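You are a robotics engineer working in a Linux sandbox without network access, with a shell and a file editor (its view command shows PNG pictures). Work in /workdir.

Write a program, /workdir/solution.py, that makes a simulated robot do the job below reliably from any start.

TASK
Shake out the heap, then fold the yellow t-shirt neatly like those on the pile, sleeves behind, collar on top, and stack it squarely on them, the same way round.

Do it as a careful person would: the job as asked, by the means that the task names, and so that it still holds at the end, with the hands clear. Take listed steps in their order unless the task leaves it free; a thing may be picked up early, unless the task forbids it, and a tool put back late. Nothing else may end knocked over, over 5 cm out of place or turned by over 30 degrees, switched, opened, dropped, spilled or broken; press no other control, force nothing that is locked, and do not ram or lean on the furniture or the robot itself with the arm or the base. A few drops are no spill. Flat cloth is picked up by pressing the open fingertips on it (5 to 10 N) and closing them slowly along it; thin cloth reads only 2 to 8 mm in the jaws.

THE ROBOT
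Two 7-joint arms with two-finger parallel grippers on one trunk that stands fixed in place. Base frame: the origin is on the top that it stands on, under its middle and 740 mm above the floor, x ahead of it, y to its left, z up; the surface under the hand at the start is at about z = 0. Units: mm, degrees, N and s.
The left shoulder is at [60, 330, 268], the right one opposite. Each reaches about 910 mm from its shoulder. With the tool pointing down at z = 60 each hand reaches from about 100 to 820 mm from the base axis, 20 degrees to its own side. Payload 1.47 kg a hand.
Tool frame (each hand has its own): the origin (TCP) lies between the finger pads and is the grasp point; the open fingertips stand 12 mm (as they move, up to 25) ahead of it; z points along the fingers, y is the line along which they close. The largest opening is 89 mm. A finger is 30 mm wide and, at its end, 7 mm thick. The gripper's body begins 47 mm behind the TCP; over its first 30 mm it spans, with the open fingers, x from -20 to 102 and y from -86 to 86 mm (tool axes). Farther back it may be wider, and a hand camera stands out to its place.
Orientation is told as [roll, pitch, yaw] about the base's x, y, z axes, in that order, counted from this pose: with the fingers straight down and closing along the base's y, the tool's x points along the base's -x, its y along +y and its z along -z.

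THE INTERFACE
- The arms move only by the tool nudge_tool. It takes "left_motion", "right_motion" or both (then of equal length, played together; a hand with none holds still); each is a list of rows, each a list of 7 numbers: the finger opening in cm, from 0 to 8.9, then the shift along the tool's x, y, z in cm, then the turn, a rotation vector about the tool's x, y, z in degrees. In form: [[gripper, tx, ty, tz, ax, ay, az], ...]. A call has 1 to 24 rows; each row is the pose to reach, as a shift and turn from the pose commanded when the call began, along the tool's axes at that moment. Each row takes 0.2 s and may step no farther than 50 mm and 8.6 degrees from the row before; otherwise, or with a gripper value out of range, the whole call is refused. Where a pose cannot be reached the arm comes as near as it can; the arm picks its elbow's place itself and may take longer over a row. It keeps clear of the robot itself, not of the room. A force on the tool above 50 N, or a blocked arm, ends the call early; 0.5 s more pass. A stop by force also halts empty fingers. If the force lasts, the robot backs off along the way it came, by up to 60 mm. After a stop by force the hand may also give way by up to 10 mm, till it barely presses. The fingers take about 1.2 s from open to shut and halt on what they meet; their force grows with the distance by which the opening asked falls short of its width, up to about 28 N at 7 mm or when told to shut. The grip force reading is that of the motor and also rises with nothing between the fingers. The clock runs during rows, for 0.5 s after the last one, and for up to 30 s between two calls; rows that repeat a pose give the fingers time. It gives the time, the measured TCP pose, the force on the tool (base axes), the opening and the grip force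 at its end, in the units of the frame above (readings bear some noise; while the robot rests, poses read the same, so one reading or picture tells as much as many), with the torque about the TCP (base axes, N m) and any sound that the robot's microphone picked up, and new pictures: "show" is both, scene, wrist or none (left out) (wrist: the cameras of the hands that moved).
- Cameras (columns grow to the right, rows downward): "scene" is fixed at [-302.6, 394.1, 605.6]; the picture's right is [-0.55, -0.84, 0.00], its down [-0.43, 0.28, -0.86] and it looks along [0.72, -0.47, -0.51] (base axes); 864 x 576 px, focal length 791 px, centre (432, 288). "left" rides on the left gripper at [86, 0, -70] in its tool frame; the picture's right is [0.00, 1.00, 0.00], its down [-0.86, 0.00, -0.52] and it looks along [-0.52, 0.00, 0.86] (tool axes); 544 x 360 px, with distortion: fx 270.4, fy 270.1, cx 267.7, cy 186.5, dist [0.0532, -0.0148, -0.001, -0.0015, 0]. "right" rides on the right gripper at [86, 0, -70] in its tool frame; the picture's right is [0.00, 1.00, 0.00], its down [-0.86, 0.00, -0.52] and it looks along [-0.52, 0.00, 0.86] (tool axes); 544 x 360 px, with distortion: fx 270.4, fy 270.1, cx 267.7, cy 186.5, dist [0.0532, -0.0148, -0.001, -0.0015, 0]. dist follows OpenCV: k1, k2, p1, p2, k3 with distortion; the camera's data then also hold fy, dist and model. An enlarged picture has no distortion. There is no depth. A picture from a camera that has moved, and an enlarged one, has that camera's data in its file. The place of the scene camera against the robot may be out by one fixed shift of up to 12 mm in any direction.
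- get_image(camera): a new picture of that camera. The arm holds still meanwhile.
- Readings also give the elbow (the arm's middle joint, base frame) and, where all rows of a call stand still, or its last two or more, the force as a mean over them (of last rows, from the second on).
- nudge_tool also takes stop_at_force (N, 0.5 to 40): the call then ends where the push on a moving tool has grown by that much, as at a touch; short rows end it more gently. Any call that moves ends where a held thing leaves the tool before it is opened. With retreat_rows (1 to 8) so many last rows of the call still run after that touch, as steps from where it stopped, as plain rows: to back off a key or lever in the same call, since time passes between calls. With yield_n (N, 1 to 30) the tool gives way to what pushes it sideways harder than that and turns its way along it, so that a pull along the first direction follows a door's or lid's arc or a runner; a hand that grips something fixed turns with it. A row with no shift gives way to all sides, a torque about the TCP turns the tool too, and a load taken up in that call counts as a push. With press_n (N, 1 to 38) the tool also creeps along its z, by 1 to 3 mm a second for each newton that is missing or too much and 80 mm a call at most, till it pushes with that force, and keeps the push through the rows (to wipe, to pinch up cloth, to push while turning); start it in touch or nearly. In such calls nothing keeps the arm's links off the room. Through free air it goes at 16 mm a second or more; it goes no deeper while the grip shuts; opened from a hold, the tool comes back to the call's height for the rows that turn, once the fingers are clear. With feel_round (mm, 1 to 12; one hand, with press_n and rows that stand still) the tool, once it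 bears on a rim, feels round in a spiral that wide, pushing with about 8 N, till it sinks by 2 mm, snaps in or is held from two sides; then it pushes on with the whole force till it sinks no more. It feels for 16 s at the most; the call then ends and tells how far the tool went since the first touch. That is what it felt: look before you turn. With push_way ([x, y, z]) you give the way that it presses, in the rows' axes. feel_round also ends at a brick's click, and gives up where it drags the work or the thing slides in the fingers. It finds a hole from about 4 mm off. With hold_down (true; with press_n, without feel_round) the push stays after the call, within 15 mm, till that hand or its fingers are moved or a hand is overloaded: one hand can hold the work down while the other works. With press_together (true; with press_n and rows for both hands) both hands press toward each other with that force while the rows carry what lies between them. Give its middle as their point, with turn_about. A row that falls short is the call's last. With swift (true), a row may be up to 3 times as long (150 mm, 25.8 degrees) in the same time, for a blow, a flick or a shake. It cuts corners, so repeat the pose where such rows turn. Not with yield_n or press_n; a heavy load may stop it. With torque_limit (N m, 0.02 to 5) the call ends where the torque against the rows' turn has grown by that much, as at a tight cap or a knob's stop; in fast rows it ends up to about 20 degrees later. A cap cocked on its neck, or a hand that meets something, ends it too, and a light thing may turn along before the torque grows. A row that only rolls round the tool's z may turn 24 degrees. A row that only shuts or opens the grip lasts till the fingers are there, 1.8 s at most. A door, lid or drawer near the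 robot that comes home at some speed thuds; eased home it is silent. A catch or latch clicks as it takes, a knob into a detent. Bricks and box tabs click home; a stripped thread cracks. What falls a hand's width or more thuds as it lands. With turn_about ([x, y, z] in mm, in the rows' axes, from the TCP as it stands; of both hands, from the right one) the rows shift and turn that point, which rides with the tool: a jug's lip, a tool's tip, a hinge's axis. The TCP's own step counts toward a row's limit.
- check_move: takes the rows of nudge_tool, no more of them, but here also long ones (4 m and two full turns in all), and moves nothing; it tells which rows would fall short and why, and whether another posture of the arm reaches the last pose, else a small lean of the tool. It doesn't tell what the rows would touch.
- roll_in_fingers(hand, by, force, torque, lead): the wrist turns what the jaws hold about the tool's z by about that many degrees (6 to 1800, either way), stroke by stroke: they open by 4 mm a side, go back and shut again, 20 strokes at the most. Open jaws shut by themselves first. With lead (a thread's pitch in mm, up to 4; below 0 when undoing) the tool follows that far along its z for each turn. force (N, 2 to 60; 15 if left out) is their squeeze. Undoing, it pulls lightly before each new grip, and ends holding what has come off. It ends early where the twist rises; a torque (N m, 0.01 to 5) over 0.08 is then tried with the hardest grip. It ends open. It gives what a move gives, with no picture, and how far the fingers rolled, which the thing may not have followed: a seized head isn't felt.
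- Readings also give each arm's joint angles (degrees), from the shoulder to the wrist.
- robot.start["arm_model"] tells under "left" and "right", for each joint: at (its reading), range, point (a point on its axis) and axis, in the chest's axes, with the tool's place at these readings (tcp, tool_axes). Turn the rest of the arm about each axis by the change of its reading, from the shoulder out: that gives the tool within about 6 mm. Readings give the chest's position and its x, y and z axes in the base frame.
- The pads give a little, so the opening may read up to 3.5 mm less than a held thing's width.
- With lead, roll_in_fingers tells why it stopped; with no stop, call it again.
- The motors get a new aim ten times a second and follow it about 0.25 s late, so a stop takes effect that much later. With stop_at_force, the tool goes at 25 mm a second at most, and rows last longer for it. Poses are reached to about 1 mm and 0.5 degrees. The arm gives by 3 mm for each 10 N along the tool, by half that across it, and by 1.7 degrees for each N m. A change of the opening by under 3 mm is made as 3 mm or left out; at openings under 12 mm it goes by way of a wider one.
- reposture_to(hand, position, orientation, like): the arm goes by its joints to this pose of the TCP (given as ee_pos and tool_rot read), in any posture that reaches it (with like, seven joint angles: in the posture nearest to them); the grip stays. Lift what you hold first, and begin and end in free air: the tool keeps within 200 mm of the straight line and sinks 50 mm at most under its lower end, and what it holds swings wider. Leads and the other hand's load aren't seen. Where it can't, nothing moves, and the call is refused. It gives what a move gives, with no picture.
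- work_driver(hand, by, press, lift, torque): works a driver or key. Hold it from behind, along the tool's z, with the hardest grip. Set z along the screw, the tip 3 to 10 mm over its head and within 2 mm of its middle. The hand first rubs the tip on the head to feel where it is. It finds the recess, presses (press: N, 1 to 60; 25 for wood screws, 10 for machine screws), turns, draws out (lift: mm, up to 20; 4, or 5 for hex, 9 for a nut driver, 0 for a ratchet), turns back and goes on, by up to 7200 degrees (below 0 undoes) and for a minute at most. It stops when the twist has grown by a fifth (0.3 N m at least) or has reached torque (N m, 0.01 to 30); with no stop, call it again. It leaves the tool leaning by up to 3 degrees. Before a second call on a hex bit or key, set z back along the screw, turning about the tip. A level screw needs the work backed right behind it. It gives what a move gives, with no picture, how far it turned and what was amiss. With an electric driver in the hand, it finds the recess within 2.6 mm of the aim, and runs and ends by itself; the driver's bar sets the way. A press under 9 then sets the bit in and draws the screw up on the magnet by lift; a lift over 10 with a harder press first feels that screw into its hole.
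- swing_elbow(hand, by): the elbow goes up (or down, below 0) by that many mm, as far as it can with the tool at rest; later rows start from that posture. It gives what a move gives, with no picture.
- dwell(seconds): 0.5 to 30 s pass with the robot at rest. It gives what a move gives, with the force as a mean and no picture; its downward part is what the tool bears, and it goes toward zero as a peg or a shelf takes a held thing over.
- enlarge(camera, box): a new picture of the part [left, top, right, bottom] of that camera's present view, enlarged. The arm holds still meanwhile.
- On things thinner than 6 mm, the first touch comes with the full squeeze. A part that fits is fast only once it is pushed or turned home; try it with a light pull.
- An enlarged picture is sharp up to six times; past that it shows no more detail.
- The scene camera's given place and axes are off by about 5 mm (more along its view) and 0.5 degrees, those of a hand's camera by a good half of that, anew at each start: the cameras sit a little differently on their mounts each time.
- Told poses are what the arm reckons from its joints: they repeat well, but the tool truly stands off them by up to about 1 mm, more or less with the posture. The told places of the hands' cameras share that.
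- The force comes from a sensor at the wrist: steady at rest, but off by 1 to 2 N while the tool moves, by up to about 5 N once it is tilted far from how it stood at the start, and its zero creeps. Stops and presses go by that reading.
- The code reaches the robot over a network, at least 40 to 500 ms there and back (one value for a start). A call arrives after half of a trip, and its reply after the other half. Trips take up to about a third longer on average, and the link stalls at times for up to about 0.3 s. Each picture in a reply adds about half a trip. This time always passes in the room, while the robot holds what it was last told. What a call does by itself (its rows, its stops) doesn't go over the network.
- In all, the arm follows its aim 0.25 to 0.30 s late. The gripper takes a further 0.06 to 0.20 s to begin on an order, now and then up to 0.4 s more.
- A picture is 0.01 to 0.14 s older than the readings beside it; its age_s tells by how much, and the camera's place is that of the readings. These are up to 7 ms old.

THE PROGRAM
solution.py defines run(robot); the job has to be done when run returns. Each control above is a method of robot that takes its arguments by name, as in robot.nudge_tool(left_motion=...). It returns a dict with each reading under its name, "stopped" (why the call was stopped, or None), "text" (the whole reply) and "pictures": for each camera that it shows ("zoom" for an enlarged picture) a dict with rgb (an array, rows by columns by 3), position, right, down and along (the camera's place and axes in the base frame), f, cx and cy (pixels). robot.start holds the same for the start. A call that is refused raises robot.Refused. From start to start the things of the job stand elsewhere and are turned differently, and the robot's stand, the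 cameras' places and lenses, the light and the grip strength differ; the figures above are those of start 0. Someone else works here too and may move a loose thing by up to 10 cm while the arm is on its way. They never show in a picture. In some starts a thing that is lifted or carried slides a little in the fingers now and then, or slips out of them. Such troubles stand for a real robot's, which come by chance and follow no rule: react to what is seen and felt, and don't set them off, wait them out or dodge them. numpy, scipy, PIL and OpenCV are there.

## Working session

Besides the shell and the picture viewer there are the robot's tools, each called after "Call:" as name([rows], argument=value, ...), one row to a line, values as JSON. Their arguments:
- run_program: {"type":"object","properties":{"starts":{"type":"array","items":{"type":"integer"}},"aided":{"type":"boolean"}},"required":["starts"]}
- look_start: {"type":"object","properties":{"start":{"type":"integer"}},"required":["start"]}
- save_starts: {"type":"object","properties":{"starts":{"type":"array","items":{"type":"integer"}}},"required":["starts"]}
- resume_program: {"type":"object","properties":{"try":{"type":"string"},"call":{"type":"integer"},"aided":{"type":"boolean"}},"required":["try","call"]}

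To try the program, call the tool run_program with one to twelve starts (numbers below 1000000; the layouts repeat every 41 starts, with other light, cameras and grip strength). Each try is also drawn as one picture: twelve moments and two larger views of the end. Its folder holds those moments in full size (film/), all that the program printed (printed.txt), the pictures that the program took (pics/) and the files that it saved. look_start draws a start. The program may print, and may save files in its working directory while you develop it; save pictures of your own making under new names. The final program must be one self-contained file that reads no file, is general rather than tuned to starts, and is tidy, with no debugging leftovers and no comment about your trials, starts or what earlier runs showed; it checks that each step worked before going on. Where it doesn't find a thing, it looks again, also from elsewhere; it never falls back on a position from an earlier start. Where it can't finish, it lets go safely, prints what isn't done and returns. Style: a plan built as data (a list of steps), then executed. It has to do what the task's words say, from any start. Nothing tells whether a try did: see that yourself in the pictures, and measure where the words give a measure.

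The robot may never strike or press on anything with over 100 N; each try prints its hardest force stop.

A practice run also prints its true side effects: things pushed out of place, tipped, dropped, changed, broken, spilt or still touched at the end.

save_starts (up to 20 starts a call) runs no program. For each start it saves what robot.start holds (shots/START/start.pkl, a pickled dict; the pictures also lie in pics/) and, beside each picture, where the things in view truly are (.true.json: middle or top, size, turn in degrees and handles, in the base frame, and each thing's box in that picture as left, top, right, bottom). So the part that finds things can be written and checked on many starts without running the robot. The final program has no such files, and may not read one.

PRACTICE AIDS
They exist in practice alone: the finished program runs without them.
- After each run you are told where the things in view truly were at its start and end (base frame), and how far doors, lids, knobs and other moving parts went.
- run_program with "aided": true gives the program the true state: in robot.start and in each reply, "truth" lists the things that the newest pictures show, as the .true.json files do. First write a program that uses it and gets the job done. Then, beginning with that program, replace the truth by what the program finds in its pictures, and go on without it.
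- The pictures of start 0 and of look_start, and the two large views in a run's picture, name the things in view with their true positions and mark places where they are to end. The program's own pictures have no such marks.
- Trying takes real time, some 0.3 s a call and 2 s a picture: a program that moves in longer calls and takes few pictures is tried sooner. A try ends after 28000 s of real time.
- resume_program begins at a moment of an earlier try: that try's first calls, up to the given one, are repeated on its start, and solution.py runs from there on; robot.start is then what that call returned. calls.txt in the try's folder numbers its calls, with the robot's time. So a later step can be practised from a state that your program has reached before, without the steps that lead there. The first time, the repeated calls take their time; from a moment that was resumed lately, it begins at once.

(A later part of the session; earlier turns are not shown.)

```bash
cd /workdir; cat src/e_pile.py src/f_folder.py
```

```text
class Block(namedtuple("Block", "middle angle length width")):
    """A folded shirt from above; the angle points from its collar to its fold."""

    @property
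    def along(self):
        return heading(self.angle)

    def place(self, u, v=0.0):
        return Frame(self.middle, self.angle).place(u, v)

    def behind(self, face, gap=0):
        """Where the fingers stand that push it toward this face."""
        return self.middle - heading(self.angle + face) * ((self.width if face % 180 else self.length) / 2 + 15 + gap)

    def gap_to(self, place):
        u, v = Frame(self.middle, self.angle).local(place)
        return np.hypot(max(abs(u) - self.length / 2, 0), max(abs(v) - self.width / 2, 0))

    def is_near(self, other, distance, turn):
        return np.linalg.norm(self.middle - other.middle) < distance and abs(wrap(self.angle - other.angle)) < turn


def block_around(patch, angle_near=None):
    """The rectangle that a folded shirt fills, squared to its straight edges."""
    (x, y), sizes, angle = cv2.minAreaRect(patch.rim.astype(np.float32))
    angle = angle + 90 * (sizes[1] > sizes[0]) if angle_near is None else wrap(angle, angle_near, 90)
    middle = np.array([x, y])
    for _ in range(2):
        frame = Frame(middle, angle)
        stations = np.linspace(-65, 65, 14)
        sides = [[side * frame.local(patch.edge(frame.place(u), side * frame.side))[1] for u in stations] for side in (1, -1)]
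        left, right = (np.polyfit(stations, side, 1) for side in sides)
        u = frame.local(patch.rim)[0]
        middle = frame.place((u.max() + u.min()) / 2, (left[1] - right[1]) / 2)
        angle += np.degrees(left[0] - right[0]) / 2
    return Block(middle, angle, np.ptp(u), left[1] + right[1])


def collar_lines(patch, block):
    """How strong the lines are in the middle of the collar's end, and of the other end."""
    u, v = Frame(block.middle, block.angle).local(patch.places)
    lines = patch.view.creases()[patch.mask]
    inner = (patch.depth(patch.places) > 12) & (np.abs(v) < 55)
    return [lines[inner & (end * u > block.length / 2 - 75)].std() for end in (-1, 1)]


FOOT_RADIUS, LEAST_REACH = 65, 236
BENCH_HALF_WIDTH, LANE_X = 385, 295
SLIDE_FORCE = 18
PIVOT_LEAD, MOST_SLIP, MOST_CURVE = 65, 12, 0.35


def pushed(block, face, length, slip, *curves):
    """The block's poses under a steady two-finger push toward the given face.

    A point a little ahead of its middle can be steered like a car, with a little slip to the side.
    """
    turns = np.r_[0, np.cumsum(np.interp(np.linspace(0, 2, 10), [0, 1, 2], curves))] * length / 10
    steps = heading(block.angle + face + slip + (turns[1:] + turns[:-1]) / 2).T * length / 10
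    leads = PIVOT_LEAD * heading(block.angle + face + turns).T
    middles = block.middle + leads[0] + np.vstack([[0, 0], np.cumsum(steps, 0)]) - leads
    return [block._replace(middle=middle, angle=block.angle + by) for middle, by in zip(middles, turns)]


def first_push(block, goal, foot):
    """The face and the poses of the first of the one or two pushes that bring a block nearest to its goal."""
    def paths(values, faces):
        stops = [block]
        for face, part in zip(faces, np.reshape(values, (-1, 5))):
            stops = pushed(stops[-1], face, *part)
            yield face, stops

    def misses(values, faces):
        faults = []
        for face, stops in paths(values, faces):
            for stop in stops:
                faults += [FOOT_RADIUS + 20 - stop.gap_to(foot), LEAST_REACH - np.linalg.norm(stop.behind(face) - foot),
                           stop.behind(face, 160)[0] - WORKPLACE_X[1],
                           min(stop.middle[0] - max(goal.middle[0] + 15, LANE_X), abs(stop.middle[1]) - BENCH_HALF_WIDTH)]
        effort = np.reshape(values, (-1, 5)) * [0, 0.3, 10, 10, 10]
        return [*(stop.middle - goal.middle), 1.5 * wrap(stop.angle - goal.angle), *effort.ravel(), *np.maximum(faults, 0)]

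    offset = goal.middle - block.middle
    nearer = 90 * np.floor((angle_of(offset) - block.angle) / 90)
    fits = []
    for faces in ([nearer], [nearer + 90], [nearer, nearer + 90], [nearer + 90, nearer]):
        guess = np.ravel([[offset @ heading(block.angle + face) + 1, 0, 0, 0, 0] for face in faces])
        limits = np.tile([[0, -MOST_SLIP] + [-MOST_CURVE] * 3, [900, MOST_SLIP] + [MOST_CURVE] * 3], len(faces))
        fit = optimize.least_squares(misses, guess, bounds=limits, x_scale=[30, 4, 0.1, 0.1, 0.1] * len(faces),
                                     max_nfev=20, args=(faces,))
        fits.append((np.linalg.norm(fit.fun) + 10 * len(faces), next(paths(fit.x, faces))))
    return min(fits, key=lambda fit: fit[0])[1]


def drawn_up(hand, pose, by):
    """A pose above this one, with the wrist leant away from the arm's foot when it is near to it."""
    out = pose.xy - SHOULDER[hand]
    return pose.raised(by).but(lean=pose.lean + unit(out) * np.clip((360 - np.linalg.norm(out)) / 5, 0, 28))


class Mover(Hands):
    """Looks at the pile and slides it over the table with one hand."""

    def swing_over(self, hand, ways):
        """Swings the hand to the start of the roomiest of these ways, and returns that way."""
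        rated = []
        for way in ways:
            joints = self.upright(hand, way[0])
            room = min(self.swing_room(hand, joints), self.room({hand: way}, postures={hand: (way[0], joints)}))
            rated.append((min(room, AMPLE_ROOM), way, joints))
            if room >= AMPLE_ROOM:
                break
        room, way, joints = max(rated, key=lambda option: option[0], default=(0, None, None))
        if room <= 0:
            raise Setback("no free way for the arm")
        self.swing(hand, way[0], joints)
        return way

    def view_from_above(self, hand, place, z):
        """A top view of what lies at that place and height."""
        bearing = angle_of(place - SHOULDER[hand])
        yaws = [bearing + SIDE[hand] * turn for turn in (25, 55, 85, 335, 305)]
        self.swing_over(hand, [[Pose.at(place + 44 * heading(yaw), 400, yaw, 28 * heading(yaw), OPEN)] for yaw in yaws])
        self.move({hand: [self.pose[hand].but(grip=OPEN)]}, show="wrist")
        grid = Grid(place[0] + np.array([-330, 330]), place[1] + np.array([-330, 330]), 1.5)
        return TopView([Photo(self.reply["pictures"][hand])], grid, z)

    def slide(self, hand, stops, top, force=SLIDE_FORCE):
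        """Presses the open fingertips on the pile and draws it through these poses; returns the height felt."""
        def on(block, closing):
            return self.pinch_pose(hand, block.middle, heading(block.angle + closing), 80, top)._replace(
                yaw=block.angle + closing - 90)

        def stroke(closing):
            way = [on(block, closing) for block in stops]
            return [drawn_up(hand, way[0], 120), *way, drawn_up(hand, way[-1], 110)]

        way = self.swing_over(hand, [way for closing in (0, 90) for way in wound(hand, stroke(closing))])
        self.move({hand: [way[1].raised(25)]})
        self.play(self.divide({hand: [way[1].raised(-25)]}, 5, 5), stop_at_force=4)
        felt = top + self.pose[hand].z - way[1].z
        self.play({hand: [self.pose[hand]] * 4}, press_n=force)
        sunk = self.pose[hand].z - way[1].z
        self.move({hand: [pose.raised(sunk) for pose in way[2:-1]]}, step=24, turn=8)
        self.move({hand: way[-1:]})
        return felt

    def push(self, hand, block, goal):
        """Slides the block toward the goal with the open fingertips against one of its edges."""
        face, path = first_push(block, goal, SHOULDER[hand])

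        def behind(stop, gap=0):
            return self.touching(stop.behind(face, gap), 2, stop.angle + face, -4 * heading(stop.angle + face), OPEN)

        first, last = behind(path[0], 25), behind(path[-1], 20)
        stroke = [drawn_up(hand, first, 150), first, *map(behind, path), last, drawn_up(hand, last, 150)]
        way = self.swing_over(hand, wound(hand, stroke, 360))
        self.move({hand: way[1:2]})
        self.move({hand: way[2:-2]}, step=28)
        self.move({hand: way[-2:]})
        return path[-1]


HANG_X = 310
SLEEVE_HANG, HEM_HANG = 410, 465
SLEEVE_LAYS = {1: (110, 480), -1: (530, 180)}
HEM_LAYS = {1: (100, 485), -1: (525, 130)}


def abreast(twists, middle, z, half, line=90):
    """Both hands holding the shirt, on a line that runs from the right one to the left one."""
    return {hand: eased(hand, Pose.at(np.add(middle, SIDE[hand] * half * heading(line)), z, twists[hand] + line))
            for hand in HANDS}


def in_turn(*stations):
    return {hand: [station[hand] for station in stations] for hand in HANDS}


def lowering(twists, start, end, z, half, line=90):
    """The stations at which a shirt that hangs from this height is drawn out on the table."""
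    run = np.subtract(end, start)
    return [abreast(twists, start, z + 15, half, line),
            *(abreast(twists, start + 0.96 * share * run, z + (42 - z) * share, half, line) for share in np.linspace(0, 1, 5)),
            abreast(twists, end, 33, half, line)]


class Folder(Mover):
    """Shakes, lays, folds and carries the shirt with both hands."""

    def lifting(self, spots, closing, opening, slide=(0, 0)):
        """The stations of a pinch at these spots and just above it, and the hands' turn against their line."""
        pinches = {hand: self.pinch_pose(hand, spots[hand], closing, opening) for hand in HANDS}
        lifted = {hand: eased(hand, pose.but(xy=pose.xy + slide, z=110, grip=0)) for hand, pose in pinches.items()}
        line = wrap(angle_of(spots["left"] - spots["right"]), 90)
        return [pinches, lifted], {hand: pose.yaw - line for hand, pose in pinches.items()}

    def hang(self, spots, closing, opening, z, half, slide=(0, 0)):
        """Lifts the shirt by two spots till it hangs freely between the hands; returns their turn against their line."""
        stations, twists = self.lifting(spots, closing, opening, slide)
        ways = self.approach([in_turn(*stations, abreast(twists, (HANG_X, 0), z, half))])
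        self.pinch({hand: way[0] for hand, way in ways.items()}, slide=slide)
        self.move({hand: way[1:] for hand, way in ways.items()})
        self.check_hold(HANDS)
        return {hand: way[-1].yaw - 90 for hand, way in ways.items()}

    def shake_and_lay(self, twists, z, half, lay_from, lay):
        """Shakes the hanging shirt and draws it out on the table, from one x to another."""
        hold = dict(self.pose)
        strokes = [(30, -50), (-30, 30), (30, -50), (-30, 30), (0, 0), (0, 0)]
        self.move({hand: [hold[hand].but(x=HANG_X + ahead, y=SIDE[hand] * half, z=z + up) for ahead, up in strokes]
                   for hand in HANDS}, step=140, swift=True)
        ways = in_turn(*lowering(twists, (lay[0], 0), (lay[1], 0), lay_from, half))
        if self.room(ways) < AMPLE_ROOM:
            for hand in HANDS:
                self.raise_elbow(hand)
        self.move(ways, step=35)
        self.check_hold(HANDS)
        self.release()

    def shake_by_sleeves(self, patch, tips, direction):
        """Hangs the shirt taut between these tips, shakes it and lays it away from the robot (1) or toward it (-1)."""
        span = tips["left"] - tips["right"]
        spots = {hand: patch.inward(tips[hand], 24) for hand in HANDS}
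        twists = self.hang(spots, across(span), 44, SLEEVE_HANG, max(150, np.linalg.norm(span) / 2 - 35))
        self.play(self.divide(in_turn(abreast(twists, (HANG_X, 0), SLEEVE_HANG, 270)), 10, 7), stop_at_force=2)
        half = (self.pose["left"].y - self.pose["right"].y) / 2 - 5
        self.shake_and_lay(twists, SLEEVE_HANG, half, 375, SLEEVE_LAYS[direction])

    def shake_by_hem(self, patch, direction):
        """Hangs the shirt by its hem, which lies in that direction along x, and lays it flat with the hem there again."""
        toward = np.array([direction, 0.0])
        corners = hem_corners(patch, toward)
        hem = unit(corners["left"] - corners["right"])
        inward = across(hem) * -np.sign(across(hem) @ toward)
        spots = {hand: patch.edge(corners[hand] - 22 * SIDE[hand] * hem + 60 * inward, -inward) + 15 * inward
                 for hand in HANDS}
        half = np.linalg.norm(spots["left"] - spots["right"]) / 2
        twists = self.hang(spots, inward, 40, HEM_HANG, half, slide=20 * inward)
        self.shake_and_lay(twists, HEM_HANG, half + 2, 440, HEM_LAYS[direction])

    def turn_by_sleeves(self, patch, tips):
        """Lays the shirt down a quarter turn round; returns where each hand has left its sleeve."""
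        spots = {hand: patch.inward(tips[hand], 24) for hand in HANDS}
        stations, twists = self.lifting(spots, across(tips["left"] - tips["right"]), 44)
        plans = []
        for side in (1, -1):
            start, end, turn = (HANG_X + 10, -150 * side), (HANG_X, 100 * side), 90 * side
            plans.append(in_turn(*stations, abreast(twists, (HANG_X + 10, 0), 370, 165),
                                 abreast(twists, np.multiply(start, [1, 0.5]), 370, 165, 90 + turn / 2),
                                 *lowering(twists, start, end, 340, 165, 90 + turn)))
        ways = self.approach(plans)
        self.pinch({hand: way[0] for hand, way in ways.items()})
        self.move({hand: way[1:] for hand, way in ways.items()}, step=35)
        self.check_hold(HANDS)
        self.release()
        return {hand: way[-1].xy for hand, way in ways.items()}

    def fold(self, edges, crease, way, heights):
        """Pinches two places on an edge and carries them that way over the crease, from one height to another."""
        opening, inset, sweep = 40, 12, 35
        slide = way * opening / 2

        def arc(hand, edge, splay):
            spot = edge + inset * way
            first = self.pinch_pose(hand, spot, way, opening, heights[0])
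            poses = [self.touching(spot, heights[0], first.yaw, first.lean + splay, opening)]
            radius = (crease - spot - slide) @ way
            for share in np.linspace(0, 1, 7)[1:]:
                xy = spot + slide + way * radius * (1 - np.cos(np.pi * share))
                z = np.interp(share, [0, 1], heights) + (0.8 * radius + 6) * np.sin(np.pi * share)
                poses.append(self.touching(xy, z, first.yaw, eased(hand, self.touching(xy, z, first.yaw, splay)).lean))
            return poses + [self.hover(hand, poses[-1].but(xy=poses[-1].xy + sweep * way, grip=36))]

        apart = across(way) * np.sign(across(way) @ (edges[0] - edges[1]))
        orders = sorted((HANDS, HANDS[::-1]), key=lambda hands: -SIDE[hands[0]] * (apart[1] - apart[0] * way[1]))
        ways = self.approach([{hand: arc(hand, edge, sign * splay * apart) for hand, edge, sign in zip(hands, edges, (1, -1))}
                              for hands in orders for splay in (0, 12)])
        self.pinch({hand: poses[0] for hand, poses in ways.items()}, slide=slide)
        self.move({hand: poses[1:-1] for hand, poses in ways.items()}, step=25)
        self.check_hold(HANDS)
        self.release(36, sweep * way)

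    def carry(self, patch, packet, pile, top):
        """Scoops up the packet by its fold, lets it hang and lays it on the pile, the fold coming down last."""
        lean, opening, depth = 45, 50, 22
        half, length, out = packet.width / 2 - 24, packet.length, packet.along
        turn = wrap(pile.angle - packet.angle, 0, 180)
        fold, high = packet.place(length / 2), top + length + 30
        end = pile.place(length / 2 - 30)
        start = end - pile.along * (length + 5)

        def way(hand):
            def at(middle, z, turned=turn, lean=0):
                ahead = heading(packet.angle + turned)
                xy, yaw = middle + SIDE[hand] * (half + 3) * across(ahead), packet.angle + turned - 90
                pose = self.touching(xy, z, yaw, lean * ahead + 5 * SIDE[hand] * across(ahead))
                return self.touching(xy, z, yaw, eased(hand, pose).lean)

            under = patch.edge(packet.place(0, SIDE[hand] * half), out) - out * (depth + opening / 2 * np.cos(np.radians(lean)))
            scoop = self.touching(under, 2, packet.angle - 90, lean * out + 5 * SIDE[hand] * across(out), opening)
            rise = [at(fold - 20 * out, 45, 0, lean), at(fold - 40 * out, 0.7 * length, 0, 30), at(fold - 30 * out, high, 0, 18)]
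            fall = [at(start + (end - start) * share, top + 14 + (length - 14) * (1 - share) * (1 + 0.3 * share))
                    for share in np.linspace(0, 1, 7)]
            off = fall[-1].but(xy=fall[-1].xy + 12 * pile.along, grip=34)
            return [scoop, *rise, at(start, high), *fall, off.raised(20), eased(hand, off.raised(100))]

        ways = self.approach([{hand: way(hand) for hand in HANDS}], breaks=[4])
        before = {hand: poses[0].but(xy=poses[0].xy + (depth + 12) * out) for hand, poses in ways.items()}
        self.move({hand: [pose.raised(60), pose.raised(20), pose] for hand, pose in before.items()})
        self.move({hand: poses[:1] for hand, poses in ways.items()}, step=10)
        self.move({hand: [pose.but(grip=0)] for hand, pose in self.pose.items()})
        self.check_hold(HANDS)
        self.move({hand: poses[1:4] for hand, poses in ways.items()}, step=25)
        for hand in HANDS:
            self.raise_elbow(hand)
        self.check_hold(HANDS)
        self.move({hand: poses[4:-2] for hand, poses in ways.items()}, step=25)
        self.move({hand: [pose.but(grip=34)] for hand, pose in self.pose.items()})
        self.move({hand: poses[-2:] for hand, poses in ways.items()}, step=20)

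    def let_go(self):
        """Puts down over the table whatever the hands hold, opens them and lifts them."""
        holding = [hand for hand in HANDS if not self.pose[hand].grip]
        shift = np.array([HANG_X, 0]) - np.mean([pose.xy for pose in self.pose.values()], axis=0)
        over = {hand: eased(hand, pose.but(xy=pose.xy + shift, lean=(0, 0))) for hand, pose in self.pose.items()}
        stages = [lambda: {hand: [pose.but(grip=max(pose.grip, 45))] for hand, pose in self.pose.items()},
                  lambda: {hand: [eased(hand, pose.but(z=max(pose.z, 160)))] for hand, pose in self.pose.items()}]
        if any(self.pose[hand].z > 110 for hand in holding):
            stages.insert(0, lambda: {hand: [pose, eased(hand, pose.but(z=60))] for hand, pose in over.items()})
        for stage in stages:
            with suppress(Setback, self.robot.Refused):
                self.move(stage())
```

```bash
cd /workdir; cat src/g_job.py
```

```text
BENCH = Grid((20, 620), (-390, 390), 1.5)
ROOM = Grid((-150, 620), (-800, 800), 4)
LOOKOUTS = ((330, 110), (260, 200), (400, 280))
PILE_TOP, PILE_SIZE = 42, {"length": 229, "width": 189}
STAGE = (365, 250)
MOST_SETBACKS = 8


def lookout(hand, place=LOOKOUTS[0]):
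    return Pose.at((place[0], SIDE[hand] * place[1]), 440, 0, (26, 0), OPEN)


class Job:
    """The steps of the job, and the checks that tell whether each has worked."""

    def __init__(self, robot):
        self.hands = Folder(robot)
        self.shirt = self.frame = self.packet = None
        self.home = self.pile = self.pile_hand = None
        self.hem_side = -1

    def photos(self, place):
        hands = self.hands
        for hand in HANDS:
            if abs(hands.pose[hand].y) > 350 or abs(hands.joints(hand)[0] - SHOULDER_TURN) > 110:
                hands.swing(hand, lookout(hand), hands.upright(hand, lookout(hand), SHOULDER_TURN))
        hands.go_to({hand: lookout(hand, place) for hand in HANDS}, show="wrist")
        photos = [Photo(hands.reply["pictures"][hand]) for hand in HANDS]
        hands.square_elbows()
        return photos

    def look(self, z=3):
        """Finds the shirt on the table, from other places too if need be."""
        for place in LOOKOUTS:
            view = TopView(self.photos(place), BENCH, z)
            patches = [Patch(view, mask) for mask in view.patches(12000)]
            if patches:
                self.shirt = min(patches, key=lambda patch: abs(patch.middle[1]))
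                return
        raise Setback("the shirt is not to be seen")

    def look_at_pile(self, place, angle=None, z=PILE_TOP):
        """The pile from above, as it shows; without an angle near its own, its collar tells which way it lies."""
        other = OTHER[self.pile_hand]
        aside = Pose.at((400, 300 * SIDE[other]), 400, 25 * SIDE[other], (10, 0), OPEN)
        if np.linalg.norm(self.hands.pose[other].place - aside.place) > 20:
            self.hands.go_to({other: aside})
        for _ in range(3):
            view = self.hands.view_from_above(self.pile_hand, place, z)
            patches = [Patch(view, mask) for mask in view.patches(15000)]
            if not patches:
                break
            patch = min(patches, key=lambda patch: np.linalg.norm(patch.middle - place))
            if np.linalg.norm(patch.middle - place) < 70:
                block = block_around(patch, angle)
                near, far = collar_lines(patch, block)
                return block._replace(angle=block.angle + 180 * (angle is None and far > near))
            place = patch.middle
        raise Setback("the pile is not to be seen")

    def find_pile(self):
        for place in LOOKOUTS:
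            view = TopView(self.photos(place), ROOM, PILE_TOP)
            patches = [Patch(view, mask) for mask in view.patches(8000)]
            if len(patches) > 1:
                middle = max((patch.middle for patch in patches), key=lambda middle: abs(middle[1]))
                self.pile_hand = "left" if middle[1] > 0 else "right"
                self.pile = self.look_at_pile(middle)._replace(**PILE_SIZE)
                return
        raise Setback("the pile is not to be seen")

    def pile_is_known(self):
        return self.pile is not None

    @property
    def collar_side(self):
        """The end along x at which the collar of the open shirt has to lie, to end up like the pile's."""
        return 1 if self.pile.along[0] > 0 else -1

    def shake_out(self):
        self.look()
        tips = sorted(self.shirt.far_ends(), key=lambda tip: -tip[1])
        self.hands.shake_by_sleeves(self.shirt, dict(zip(HANDS, tips)), 1)
        self.hem_side = -1
        self.look()

    def hem_shows(self):
        corners = hem_corners(self.shirt, np.array([self.hem_side, 0.0]))
        return 250 < np.linalg.norm(corners["left"] - corners["right"]) < 350

    def spread(self):
        self.hands.shake_by_hem(self.shirt, self.hem_side)
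        self.look()

    def lies_flat(self, folded_sides=()):
        angles = (0, 180) if not folded_sides else (self.frame.angle,)
        frame, misses = fit_outline(self.shirt, folded_sides, angles)
        if misses.mean() > 7 or misses.max() > 30:
            return False
        self.frame = frame
        return True

    def sleeve_tips(self):
        tips = [self.shirt.tip(side * self.frame.side, self.frame.place(130, side * 200)) for side in (1, -1)]
        return dict(zip(HANDS, sorted(tips, key=lambda tip: -tip[1])))

    def shows_front(self):
        raise NotImplementedError

    def turn(self):
        """Turns the open shirt face down with its collar at the right end."""
        face_up, collar_right = self.shows_front(), self.frame.along[0] * self.collar_side < 0
        if collar_right and not face_up:
            return
        tips = self.sleeve_tips()
        if collar_right == face_up:
            left_at = self.hands.turn_by_sleeves(self.shirt, tips)
            self.look()
            tips = {OTHER[hand]: self.shirt.tip(left_at[hand] - left_at[OTHER[hand]], left_at[hand]) for hand in HANDS}
        self.hands.shake_by_sleeves(self.shirt, tips, self.collar_side)
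        self.hem_side = -self.collar_side
        self.look()
        if self.hem_shows():
            self.spread()

    def lies_ready(self):
        return self.lies_flat() and self.frame.along[0] * self.collar_side < 0 and not self.shows_front()

    def fold_side(self, side):
        frame, outward = self.frame, side * self.frame.side
        sleeve = np.clip(frame.local(self.shirt.tip(outward, frame.place(130, side * 200)))[0], 90, 150) - 15
        edges = [self.shirt.edge(frame.place(u), outward) for u in (sleeve, SHIRT_LENGTH - 28)]
        self.hands.fold(edges, frame.place(0, side * (PACKET_HALF_WIDTH + 6)), -outward, (3, 14))
        self.look(8)

    def fold_in_half(self):
        frame = self.frame
        collar = frame.local(self.shirt.tip(-frame.along))[0]
        way = frame.along * self.collar_side
        edges = [self.shirt.edge(frame.place(200, v), -way) for v in (72, -72)]
        self.hands.fold(edges, frame.place(collar + PACKET_LENGTH + 3 + 5 * self.collar_side), way, (8, 22))
        self.look(22)

    def is_packet(self):
        self.packet = block_around(self.shirt, 0)
        return abs(self.packet.length - PACKET_LENGTH) < 22 and abs(self.packet.width - 2 * PACKET_HALF_WIDTH) < 22

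    def stage(self):
        return self.pile._replace(middle=np.multiply(STAGE, [1, SIDE[self.pile_hand]]), angle=wrap(0, self.pile.angle, 180))

    def draw_pile_near(self):
        """Slides the pile to where both hands reach it."""
        pile = self.look_at_pile(self.pile.middle, self.pile.angle)._replace(**PILE_SIZE)
        self.home = self.home or pile
        stops = [pile, self.stage()]
        if pile.middle[0] < LANE_X - 30:
            stops.insert(1, pile._replace(middle=np.array([LANE_X - 20, pile.middle[1]]), angle=stops[-1].angle))
        self.hands.slide(self.pile_hand, stops, PILE_TOP)
        self.pile = self.look_at_pile(stops[-1].middle, stops[-1].angle)._replace(**PILE_SIZE)

    def pile_is_near(self):
        return self.pile.is_near(self.stage(), 40, 15)

    def stack(self):
        self.look(22)
        if not self.is_packet():
            raise Setback("the packet has come undone")
        self.hands.carry(self.shirt, self.packet, self.pile, PILE_TOP)
        self.packet = self.look_at_pile(self.pile.middle, self.pile.angle, PILE_TOP + 20)

    def is_stacked(self):
        return self.packet.is_near(self.pile, 20, 10) and self.packet.length < 245 and self.packet.width < 215

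    def push_pile_back(self):
        for _ in range(5):
            end = self.hands.push(self.pile_hand, self.pile, self.home)
            self.pile = self.look_at_pile(end.middle, end.angle, PILE_TOP + 20)._replace(**PILE_SIZE)
            if self.pile_is_back():
                return

    def pile_is_back(self):
        return self.pile.is_near(self.home, 25, 15)


Step = namedtuple("Step", "name action check")

PLAN = [
    Step("find the pile", Job.find_pile, Job.pile_is_known),
    Step("shake out the heap", Job.shake_out, Job.hem_shows),
    Step("spread the shirt", Job.spread, Job.lies_flat),
    Step("turn it face down", Job.turn, Job.lies_ready),
    Step("fold one side in", partial(Job.fold_side, side=1), partial(Job.lies_flat, folded_sides=(1,))),
    Step("fold the other side in", partial(Job.fold_side, side=-1), partial(Job.lies_flat, folded_sides=(1, -1))),
    Step("fold it in half", Job.fold_in_half, Job.is_packet),
    Step("draw the pile near", Job.draw_pile_near, Job.pile_is_near),
    Step("stack the shirt", Job.stack, Job.is_stacked),
    Step("push the pile back", Job.push_pile_back, Job.pile_is_back),
]


def run(robot):
    job = Job(robot)
    for step in PLAN:
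        try:
            step.action(job)
            if not step.check(job):
                print("check failed:", step.name)
        except (Setback, robot.Refused) as setback:
            print(step.name, setback)
            job.hands.let_go()
            return
```

```bash
cd /workdir; cat dev/dbg.py dev/dbg2.py dev/aid1.py dev/sim.py dev/simall.sh dev/stage.py dev/off.py dev/rgbview.py dev/e7.py dev/fake.py
```

```text
import os, time, json
START = int(os.getcwd().split('start')[-1].split('_')[0]) if 'start' in os.getcwd() else 0
LOG = open('log.txt', 'a'); T0 = time.time()
def log(*a):
    LOG.write(' '.join(str(np.round(x, 1).tolist()) if isinstance(x, (np.ndarray, float, np.floating)) else str(x) for x in a) + '\n'); LOG.flush()
class Spy:
    def __init__(s, r):
        import pickle
        if 'arm_model' not in r.start: r.start['arm_model'] = pickle.load(open(f'/workdir/shots/{START}/start.pkl', 'rb'))['arm_model']
        s.r = r; s.start = r.start; s.Refused = r.Refused; s.n = 0; s.truth = {t['name']: t for t in r.start.get('truth') or []}
    def __getattr__(s, name):
        def call(**k):
            s.n += 1
            try: d = getattr(s.r, name)(**k)
            except s.r.Refused as e:
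                log(f'#{s.n} {name} REFUSED', e); raise
            for t in d.get('truth') or []: s.truth[t['name']] = t
            if name == 'check_move' and 'every' in d['text']: pass
            elif name == 'check_move': log(f'#{s.n} check', d['text'][:260].replace('\n', ';'))
            elif 'left_ee_pos' in d:
                hs = [h for h in HANDS if h + '_motion' in k or k.get('hand') == h]
                log(f"#{s.n} [{time.time()-T0:.0f}s t={d['time']}] {name[:5]}", {a: (np.round(b).astype(int).tolist() if a == 'like' else b) for a, b in k.items() if 'motion' not in a and b != 'none' and a not in ('position', 'orientation', 'hand')} or '', 'STOP ' + d['stopped'] if d['stopped'] else '',
                    *[f"| {h[0]} {np.round(d[h+'_ee_pos']).astype(int).tolist()} {np.round(d[h+'_tool_rot']).astype(int).tolist()} F{d[h+'_force']} w{d[h+'_width']} e{d[h+'_elbow'][0]:.0f} j{','.join(str(round(x)) for x in d[h+'_joint angles'])}" for h in hs])
                if 'short' in d['text']: log('    SHORT', d['text'].split('time:')[0][:300])
                if 'sound' in d['text'] or 'heard' in d['text']: log('    SOUND', [l for l in d['text'].split('\n') if 'sound' in l or 'heard' in l])
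            return d
        return call
    def shirt(s):
        t = s.truth.get('yellow t-shirt')
        if t: log('    truth', t['own_corners'], 'neck', t['neck'], 'open', t['lies_open'], 'top', t['top_z'])
        return t
    def face_down(s):
        c = np.array(s.truth['yellow t-shirt']['own_corners'])[:, :2]
        return (c[:, 0] * np.roll(c[:, 1], -1) - c[:, 1] * np.roll(c[:, 0], -1)).sum() < 0
_room = Arms.room
def room(s, *ways, **k):
    r = _room(s, *ways, **k)
    if k and r < 18: log('    room', round(r), why(s, *ways, **k))
    s.tried = getattr(s, 'tried', []) + [(r, ways)]; s.rooms = getattr(s, 'rooms', []) + [round(r)]; return r
Arms.room = room
_roomiest = Hands.roomiest
def roomiest(s, *a):
    s.rooms = []; s.tried = []; t = time.process_time(); r = _roomiest(s, *a)
    if len(s.rooms) > 1 or r is None or s.rooms[0] < 25: log('    rooms', s.rooms, f'{time.process_time()-t:.1f}s')
    if s.rooms and max(s.rooms) < 12: log('    why', why(s, *max(s.tried, key=lambda p: p[0])[1]))
    return r
Hands.roomiest = roomiest
def why(H, *stages, postures={}):
    poses = dict(H.pose); Q = {h: H.joints(h) for h in HANDS}; out = []
    for h, p in postures.items(): poses[h], Q[h] = p
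    for sn, ways in enumerate(stages):
        tracks = H.divide(ways, 45, 14, poses); n = len(next(iter(tracks.values()))); B = {}
        for h in HANDS:
            q = Q[h]; bs = []; worst = (999,); T = tracks.get(h, [poses[h]] * n); qs = []
            if sn and h in ways: q = H.arm[h].elbow_raised(q)
            for i, p in enumerate(T):
                q, b, sl = H.arm[h].follow(q, [p]); bs.append(b[0]); qs.append(np.round(q).astype(int).tolist())
                if sl < worst[0]: worst = (round(sl), i, qs[-1], np.round(p).astype(int).tolist())
            B[h] = np.array(bs); Q[h] = q; poses[h] = T[-1]
            if worst[0] < 3: out.append((sn, h, 'joint', worst))
            r = Arm.RADII; fx = fixed_balls(); k = len(Arm.HAND_BALLS)
            for name, g in (('fixed', np.linalg.norm(B[h][:, :k, None] - fx[:, :3], axis=3) - r[:k, None] - fx[:, 3]), ('rear', B[h][..., 0] - r - WORKPLACE_X[0]), ('front', WORKPLACE_X[1] - B[h][..., 0] - r), ('table', B[h][:, :1, 2] - r[0])):
                if g.min() < 15:
                    i = np.unravel_index(g.argmin(), g.shape); out.append((sn, h, name, round(g.min()), [int(x) for x in i], np.round(T[i[0]]).astype(int).tolist(), qs[i[0]]))
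        g = np.linalg.norm(B['left'][:, :, None] - B['right'][:, None], axis=3) - r[:, None] - r
        if g.min() < 15:
            i = np.unravel_index(g.argmin(), g.shape); out.append((sn, 'arms', round(g.min()), [int(x) for x in i], [np.round(t[i[0]]).astype(int).tolist() for t in tracks.values()]))
    return out

def ticket(name):
    for k in range(1000):
        try: os.mkdir(f'/tmp/ticket_{name}_{k}'); return k
        except FileExistsError: pass

_swing_room = Hands.swing_room
def swing_room(s, h, q):
    r = _swing_room(s, h, q)
    if r < 18: log('    swing room', round(r), np.round(s.joints(h)).tolist(), np.round(q).tolist())
    return r
Hands.swing_room = swing_room

def piles(H):
    ts = sorted((t for t in H.reply.get('truth') or [] if t['name'].startswith('folded')), key=lambda t: -t['centre'][2])
    if ts: log('    piles', [(t['centre'], wrap(t['yaw'] - 90)) for t in ts])
    H.robot.shirt()
def traced(cls, name, after=None):
    f = getattr(cls, name) if cls else globals()[name]
    def g(*a, **k):
        r = f(*a, **k); after(r, *a, **k); return r
    setattr(cls, name, g) if cls else globals().__setitem__(name, g)
traced(Job, 'look', lambda r, j, *a: (j.hands.robot.shirt(), log('LOOK', j.shirt.middle, round(j.shirt.area))))
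traced(Job, 'look_at_pile', lambda b, j, *a: (piles(j.hands), log('PILE', b.middle, wrap(b.angle), b.length, b.width, 'expected', *a[:2])))
traced(None, 'fit_outline', lambda r, p, *a: log('FIT', a[0] if a else '', r[0].collar, r[0].angle, 'miss', r[1].mean(), r[1].max()))
traced(None, 'block_around', lambda b, p, *a: log('BLOCK', *b))
traced(None, 'collar_lines', lambda c, *a: log('COLLAR', np.array(c, float) * 100))
traced(None, 'hem_corners', lambda c, *a: log('HEM', c['left'], c['right'], np.linalg.norm(c['left'] - c['right'])))
traced(None, 'first_push', lambda r, *a: log('PUSH', r[0], r[1][-1].middle, r[1][-1].angle))
def announce(step):
    def action(job): log('=====', step.name); step.action(job)
    def check(job):
        ok = step.check(job); log('CHECK', step.name, 'ok' if ok else 'FAILED'); return ok
    return step._replace(action=action, check=check)
PLAN[:] = map(announce, PLAN)
_print = print
def print(*a): log('PRINT', *a); _print(*a)
_run = run
def run(robot):
    try: _run(Spy(robot))
    except Exception:
        import traceback; log(traceback.format_exc()); raise
    log('END')

def shows_front(j):
    R = j.hands.robot; up = not R.face_down(); log('FACE up' if up else 'FACE down', j.frame.collar, j.frame.angle)
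    for hand, photo in zip(HANDS, j.shirt.view.photos):
        c, r = project(photo.picture, np.c_[j.frame.place(np.array([-20, -20, 130, 130.]), np.array([-90, 90, -90, 90.])), np.full(4, 3)])
        R.enlarge(camera=hand, box=[int(max(c.min(), 0)), int(max(r.min(), 0)), int(min(c.max(), 543)), int(min(r.max(), 359))])
    return up
Job.shows_front = shows_front
# sim.py START "x,y,angle" up|down : the whole plan on the kinematic stand-in, with drawn shapes for the shirt
import sys,os,glob,time; sys.path.insert(0,'/workdir/dev')
from fake import *
st=int(sys.argv[1]); x,y,a=eval(sys.argv[2]); S=NS(up=sys.argv[3]=='up',poly=None)
os.makedirs(f'/tmp/f_start{st}',exist_ok=True); os.chdir(f'/tmp/f_start{st}'); open('log.txt','w')
G={'__name__':'sol'}; Fake.G=G
for f in sorted(glob.glob('/workdir/src/[a-y]_*.py')): exec(compile(open(f).read(),f,'exec'),G)
Job,Folder,Frame,Patch,Block,heading=(G[k] for k in 'Job Folder Frame Patch Block heading'.split())
S.pile=Block(np.array([x,y],float),a,215,174)
HALF=[(11,0),(0,58),(36,143),(135,205),(190,180),(185,161),(425,161)]
def shirt(F,folded=()):
    sides=[[(u,s*v) for u,v in ([(11,0),(0,58),(14,92),(425,92)] if s in folded else HALF)] for s in (1,-1)]
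    S.F=F; S.folded=folded; return F.place(*np.array(sides[0]+sides[1][::-1],float).T)
def box(x0,x1,y0,y1): return np.array([(x0,y0),(x1,y0),(x1,y1),(x0,y1)],float)
S.poly=Frame((230,40 if y>0 else -10),30).place(*np.array([(-115,0),(-50,75),(50,75),(115,0),(50,-75),(-50,-75)],float).T)
def after(name,f):
    o=getattr(Folder,name)
    def g(s,*a,**k): r=o(s,*a,**k); f(r,*a,**k); return r
    setattr(Folder,name,g)
def sl(r,p,tips,d):
    S.poly=box(215,505,-160,160) if d>0 else box(155,440,-160,160)
    if hasattr(S,'F'): S.up=False
after('shake_by_sleeves',sl)
after('shake_by_hem',lambda r,p,d,**k:setattr(S,'poly',shirt(Frame((530,0),180) if d<0 else Frame((85,0),0))))
def tq(r,p,tips):
    a,b=sorted(r.values(),key=lambda p:p[0]); s=-np.sign(a[1]); S.poly=np.array([a+[-24,-10*s],b+[24,-10*s],b+[-10,200*s],a+[10,200*s]])
after('turn_by_sleeves',tq)
def fo(r,e,c,way,*a):
    if abs(way[1])>.7: S.poly=shirt(S.F,S.folded+(int(np.sign(-way@S.F.side)),))
    else: S.poly=box(c[0]-221,c[0],-92,92)
after('fold',fo)
after('slide',lambda r,h,stops,*a:setattr(S,'pile',stops[-1]._replace(length=215,width=174)))
after('push',lambda r,*a:setattr(S,'pile',r._replace(length=215,width=174)))
class View:
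    def __init__(s,photos,grid,z=3): s.grid=grid; s.photos=photos
    def patches(s,least):
        b=S.pile; ms=[s.grid.fill(S.poly),s.grid.fill(b.place(np.array([-1,1,1,-1])*b.length/2,np.array([-1,-1,1,1])*b.width/2))]
        return [m for m in ms if m.sum()*s.grid.cell**2>least]
G['TopView']=View; G['Photo']=lambda p:p
G['collar_lines']=lambda p,b:[3,1] if abs(G['wrap'](b.angle-S.pile.angle))<90 else [1,3]
Job.shows_front=lambda j:S.up
for f in ('dbg','dbg2'): exec(compile(open(f'/workdir/dev/{f}.py').read(),f,'exec'),G)
G['Spy'].shirt=lambda s:None
G['run'](Fake(st,[pairs('/workdir/runs/011_start4')[1]]))
cd /workdir
for c in "4 151,-535,9 up" "8 66,-502,-27 down" "9 176,-593,17 up" "0 305,506,182 up" "1 279,573,214 down" "2 386,479,147 down"; do set -- $c; python dev/sim.py $1 $2 $3 >/dev/null; echo "--- $c"; grep -E "$PAT" /tmp/f_start$1/log.txt | cut -c1-${W:-200}; done
# stage.py cols res "step name" k runs... : the k-th look (slice) inside that step, from the log's order
import sys,re; sys.path.insert(0,'/workdir/dev')
from off import *
G=lib(); G.pop('__name__'); globals().update(G)
def looks(r):
    P=[p for p in pairs(r) if len(p)==2]; out=[]; step=None; k=0
    for l in open(r+'/log.txt'):
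        if l.startswith('====='): step=l[6:].strip()
        if l.startswith('#') and "'show': 'wrist'" in l and '| l ' in l and '| r ' in l and k<len(P): out.append((step,P[k])); k+=1
    return out
def picture(p,W,res,z=5):
    v=TopView([Photo(load(f)) for f in p],Grid(W[:2],W[2:],res),z); pts=v.grid.points(z)
    ims=np.array([ph.pick(np.asarray(ph.picture['rgb']),pts) for ph in v.photos]).astype(float)
    both=(v.trust>0).all(0)
    for im in ims: im*=(np.array([150,135,70])/np.median(im[both&v.cloth],0)) if (both&v.cloth).sum()>50 else 1
    im=np.clip((ims*v.trust[...,None]).sum(0)/np.maximum(v.trust.sum(0),1e-12)[...,None],0,255).astype('u1')
    return im,v
if __name__=='__main__':
    cols=int(sys.argv[1]); res=float(sys.argv[2]); sel=eval('slice(%s)'%sys.argv[4]); ims=[]
    W=[int(x) for x in os.environ.get('WIN','50,560,-250,250').split(',')]
    for r in sys.argv[5:]:
        for s,p in [x for x in looks(r) if re.search(sys.argv[3],x[0])][sel]:
            im,v=picture(p,W,res); label(im,r.split('/')[-1][4:]+' '+p[0].split('/')[-1][:3]); ims.append(im)
    tile(ims,cols,'/workdir/pics/a.jpg')
import sys,glob,json,os
sys.path.insert(0,'/workdir/dev')
from top import load,pairs,tile
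import numpy as np,cv2
def lib(*parts):
    G={'__name__':'lib'}
    for f in sorted(glob.glob('/workdir/src/[a-y]_*.py')):
        if not parts or os.path.basename(f)[0] in parts: exec(compile(open(f).read(),f,'exec'),G)
    return G
def rgb(view):
    pts=view.grid.points(view.z)
    ims=np.array([p.pick(np.asarray(p.picture['rgb']),pts) for p in view.photos])
    k=view.trust.argmax(0)
    return np.take_along_axis(ims,k[None,:,:,None],0)[0].copy()
def px(grid,p): 
    i=(grid.corner-np.asarray(p)[:2])/grid.cell
    return int(round(i[1])),int(round(i[0]))
def outline(im,mask,col=(255,0,0)):
    cs,_=cv2.findContours(mask.astype('u1'),cv2.RETR_LIST,cv2.CHAIN_APPROX_NONE); cv2.drawContours(im,cs,-1,col,1)
def poly(im,grid,P,col=(0,255,255),closed=True):
    cv2.polylines(im,[np.array([px(grid,p) for p in P])],closed,col,1)
def label(im,t,y=12): cv2.putText(im,t,(3,y),0,.42,(0,255,255))
# rgbview.py cols width n runs... : the last n one-hand pictures of each run, cropped round the middle
import sys,glob; sys.path.insert(0,'/workdir/dev')
from off import *
G=lib(); globals().update(G)
cols=int(sys.argv[1]); res=float(sys.argv[2]); sel=eval('slice(%s)'%sys.argv[3]); ims=[]
for r in sys.argv[4:]:
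    for p in [p for p in pairs(r) if len(p)==1][sel]:
        c=load(p[0]); z=55; o=np.array(c['position']); a=np.array(c['along']); m=(o+a*(z-o[2])/a[2])[:2]
        v=TopView([Photo(c)],Grid(m[0]+np.array([-170,170]),m[1]+np.array([-170,170]),res),z)
        im=rgb(v); im=np.clip(im*(150/np.percentile(im,90)),0,255).astype('u1'); label(im,r.split('/')[-1]+' '+p[0].split('/')[-1][:3]); ims.append(im)
tile(ims,cols,'/workdir/pics/a.jpg')

BENCH = Grid((20, 620), (-390, 390), 1.5)
FAKE = 'PILE' in os.environ
def look(H, z=15):
    ph = H.photos({h: Pose.at((330, 110 * SIDE[h]), 440, 0, (26, 0), OPEN) for h in HANDS})
    v = TopView(ph, BENCH, z); H.robot.shirt(); log('LOOK'); H.square_elbows()
    return min((Patch(v, m) for m in v.patches()), key=lambda p: abs(p.middle[1]))
def piles(H):
    ts = sorted((t for t in H.reply.get('truth') or [] if t['name'].startswith('folded')), key=lambda t: -t['centre'][2])
    log('    piles', [(t['centre'], wrap(t['yaw'] - 90)) for t in ts]); H.robot.shirt()
def see(H, h, place, angle=None, expect=None, z=42):
    v = H.view_from_above(h, np.array(place, float), z); piles(H)
    if FAKE: return expect
    P = min((Patch(v, m) for m in v.patches(20000)), key=lambda p: np.linalg.norm(p.middle - place))
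    b = block_around(P, angle); c = collar_lines(P, b)
    if angle is None and c[1] > c[0]: b = b._replace(angle=wrap(b.angle + 180))
    log('SEE', b.middle, wrap(b.angle), b.length, b.width, np.array(c, float) * 100, 'expected', *(expect[:2] if expect else []))
    return b._replace(length=229, width=189)
def carry(H, P, packet, pile, top):
    lean, opening, depth, half = 45, 50, 22, packet.width / 2 - 24
    turn = wrap(pile.angle - packet.angle, 0, 180); ln = packet.length
    fold = packet.place(ln / 2); high = top + ln + 30
    end = pile.place(ln / 2 - 24); begin = end - pile.along * (ln + 5)
    plan = {}
    for h in HANDS:
        s = SIDE[h]; out = packet.along; yaw = packet.angle - 90
        def T(xy, z, t, l):
            o = heading(packet.angle + turn * t); v = across(o) * s
            p = H.touching(xy + v * (half + 3), z, yaw + turn * t, o * l + v * 5)
            return H.touching(xy + v * (half + 3), z, p.yaw, eased(h, p).lean)
        e = P.edge(packet.place(0, s * half), out)
        way = [H.touching(e - out * (depth + opening / 2 * np.cos(np.radians(lean))), 2, yaw, out * lean + across(out) * s * 5, opening),
               T(fold - out * 20, 45, 0, lean), T(fold - out * 40, 0.7 * ln, 0, 30), T(fold - out * 30, high, 0, 18), T(begin, high, 1, 0), T(begin, top + ln + 5, 1, 0)]
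        way += [T(begin + (end - begin) * t, top + 14 + (ln - 14) * (1 - t) * (1 + 0.3 * t), 1, 0) for t in np.linspace(0, 1, 7)[1:]]
        p = way[-1].but(grip=34)
        plan[h] = way + [p.but(xy=p.xy + pile.along * 12).raised(20), eased(h, p.but(xy=p.xy + pile.along * 15).raised(100))]
    W = H.approach([plan], [4])
    pre = {h: w[0].but(xy=w[0].xy + packet.along * (depth + 12)) for h, w in W.items()}
    H.move({h: [p.raised(60), p.raised(20), p] for h, p in pre.items()})
    H.move({h: [w[0]] for h, w in W.items()}, step=10)
    H.move({h: [H.pose[h].but(grip=0)] for h in HANDS})
    H.move({h: w[1:4] for h, w in W.items()}, step=25); H.robot.shirt()
    for h in HANDS: H.raise_elbow(h)
    H.move({h: w[4:6] for h, w in W.items()}, step=25, show='scene')
    H.move({h: w[6:-2] for h, w in W.items()}, step=25, show='scene')
    H.move({h: [H.pose[h].but(grip=34)] for h in HANDS})
    H.move({h: w[-2:] for h, w in W.items()}, step=20)
def park(H, o): H.go_to({o: Pose.at((400, 300 * SIDE[o]), 400, 25 * SIDE[o], (10, 0), OPEN)})
def run(robot):
    R = Spy(robot); H = Mover(R); h = 'right'; o = 'left'
    try:
        home = Block(np.array([151.8, -537.5]), 8.4, 229, 189)
        b = Block(np.array([349.7, -251.0]), -1.0, 229, 189)
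        for k in range(4):
            e = H.push(h, b, home)
            b = see(H, h, e.middle, e.angle, e, 60)
            if b.is_near(home, 25, 12): break
        R.enlarge(camera='right', box=[150, 60, 390, 300])
        R.get_image(camera='scene')
    except Setback as e:
        log('SETBACK', e); print('setback', e)
# kinematic stand-in for the robot: catches Python errors and row-limit violations before a real try
import sys,os,pickle,glob,json
sys.path.insert(0,'/workdir/dev')
from top import load,pairs
import numpy as np
from scipy.spatial.transform import Rotation as Rot
R0=np.diag([-1.,1,-1])
from types import SimpleNamespace as NS
class Fake:
    class Refused(Exception): pass
    def __init__(s,start,looks):
        s.start=pickle.load(open(f'/workdir/shots/{start}/start.pkl','rb')); s.d=dict(s.start); s.looks=looks; s.k=0
        s.d['truth']=s.start['truth']=json.load(open(os.environ.get('TRUTH','/workdir/shots/3/pics/000_scene.true.json'))); s.d['time']=0
        if not isinstance(s.d['truth'],list): s.d['truth']=s.start['truth']=s.d['truth']['things']
    def check_move(s,**k):
        for h in('left','right'): assert len(k.get(h+'_motion',[]))<=24
        return {'text':'every row is in reach'}
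    def nudge_tool(s,show='none',**k):
        d=s.d=dict(s.d); d['stopped']=None; d['text']=''; lim=3 if k.get('swift') else 1
        hs=[h for h in('left','right') if h+'_motion' in k]
        assert len({len(k[h+'_motion']) for h in hs})==1
        for h in hs:
            r=np.array(k[h+'_motion']); assert 1<=len(r)<=24,len(r); assert r[:,0].min()>=0 and r[:,0].max()<=8.9
            assert np.linalg.norm(np.diff(np.vstack([[0,0,0],r[:,1:4]]),axis=0),axis=1).max()<=5*lim
            q=Rot.from_rotvec(np.vstack([[0,0,0],r[:,4:]]),degrees=True); assert np.degrees((q[:-1].inv()*q[1:]).magnitude()).max()<=8.6*lim
            e=r[len(r)//2] if 'stop_at_force' in k else r[-1]
            if 'stop_at_force' in k: d['stopped']='force'
            R=Rot.from_euler('xyz',d[h+'_tool_rot'],degrees=True).as_matrix()@R0
            p0=np.array(d[h+'_ee_pos']); d[h+'_ee_pos']=(np.array(d[h+'_ee_pos'])+R@e[1:4]*10).tolist()
            d[h+'_tool_rot']=Rot.from_matrix(R@Rot.from_rotvec(e[4:],degrees=True).as_matrix()@R0).as_euler('xyz',degrees=True).tolist(); d[h+'_width']=max(4,e[0]*10)
            arm=s.G['Arm'](s.start['arm_model'][h],s.start['chest position']); tr=[]
            for e in r[:len(r)//2+1] if 'stop_at_force' in k else r: tr.append(NS(place=p0+R@e[1:4]*10,axes=R@Rot.from_rotvec(e[4:],degrees=True).as_matrix(),grip=0))
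            q,b,_=arm.follow(np.array(d[h+'_joint angles']),tr); d[h+'_joint angles']=q.tolist(); d[h+'_elbow']=b[-1,-1].tolist()
        d['time']=round(d['time']+.2*len(r)+.7,1)
        if show!='none':
            P=s.looks[min(s.k,len(s.looks)-1)]; s.k+=len(hs)==2
            d['pictures']={('left' if 'left' in f else 'right'):load(f) for f in P}
        return d
    def reposture_to(s,hand,position,orientation,like):
        d=s.d=dict(s.d); arm=s.G['Arm'](s.start['arm_model'][hand],s.start['chest position'])
        q,b,_=arm.follow(np.array(like),[NS(place=np.array(position),axes=Rot.from_euler('xyz',orientation,degrees=True).as_matrix()@R0,grip=0)]*4)
        d[hand+'_joint angles']=q.tolist(); d[hand+'_elbow']=b[-1,-1].tolist(); d[hand+'_ee_pos']=list(position); d[hand+'_tool_rot']=list(orientation); return d
    def swing_elbow(s,hand,by):
        d=s.d=dict(s.d); arm=s.G['Arm'](s.start['arm_model'][hand],s.start['chest position'])
        q=arm.elbow_raised(np.array(d[hand+'_joint angles'])); d[hand+'_joint angles']=q.tolist(); d[hand+'_elbow']=arm.chain(q)[2][3].tolist(); return d
    def enlarge(s,**k): return dict(s.d,pictures={'zoom':s.d['pictures']['left']})
    def get_image(s,**k): return s.d
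    def dwell(s,**k): return s.d
if __name__=='__main__':
    st=int(sys.argv[1]); looks=[pairs('/workdir/runs/'+a.split(':')[0])[int(i)] for a in sys.argv[2:] for i in a.split(':')[1].split(',')]
    os.makedirs(f'/tmp/f_start{st}',exist_ok=True); os.chdir(f'/tmp/f_start{st}'); open('log.txt','w')
    G={'__name__':'sol'}; exec(compile(open('/workdir/solution.py').read(),'/workdir/solution.py','exec'),G); Fake.G=G; G['run'](Fake(st,looks))
```

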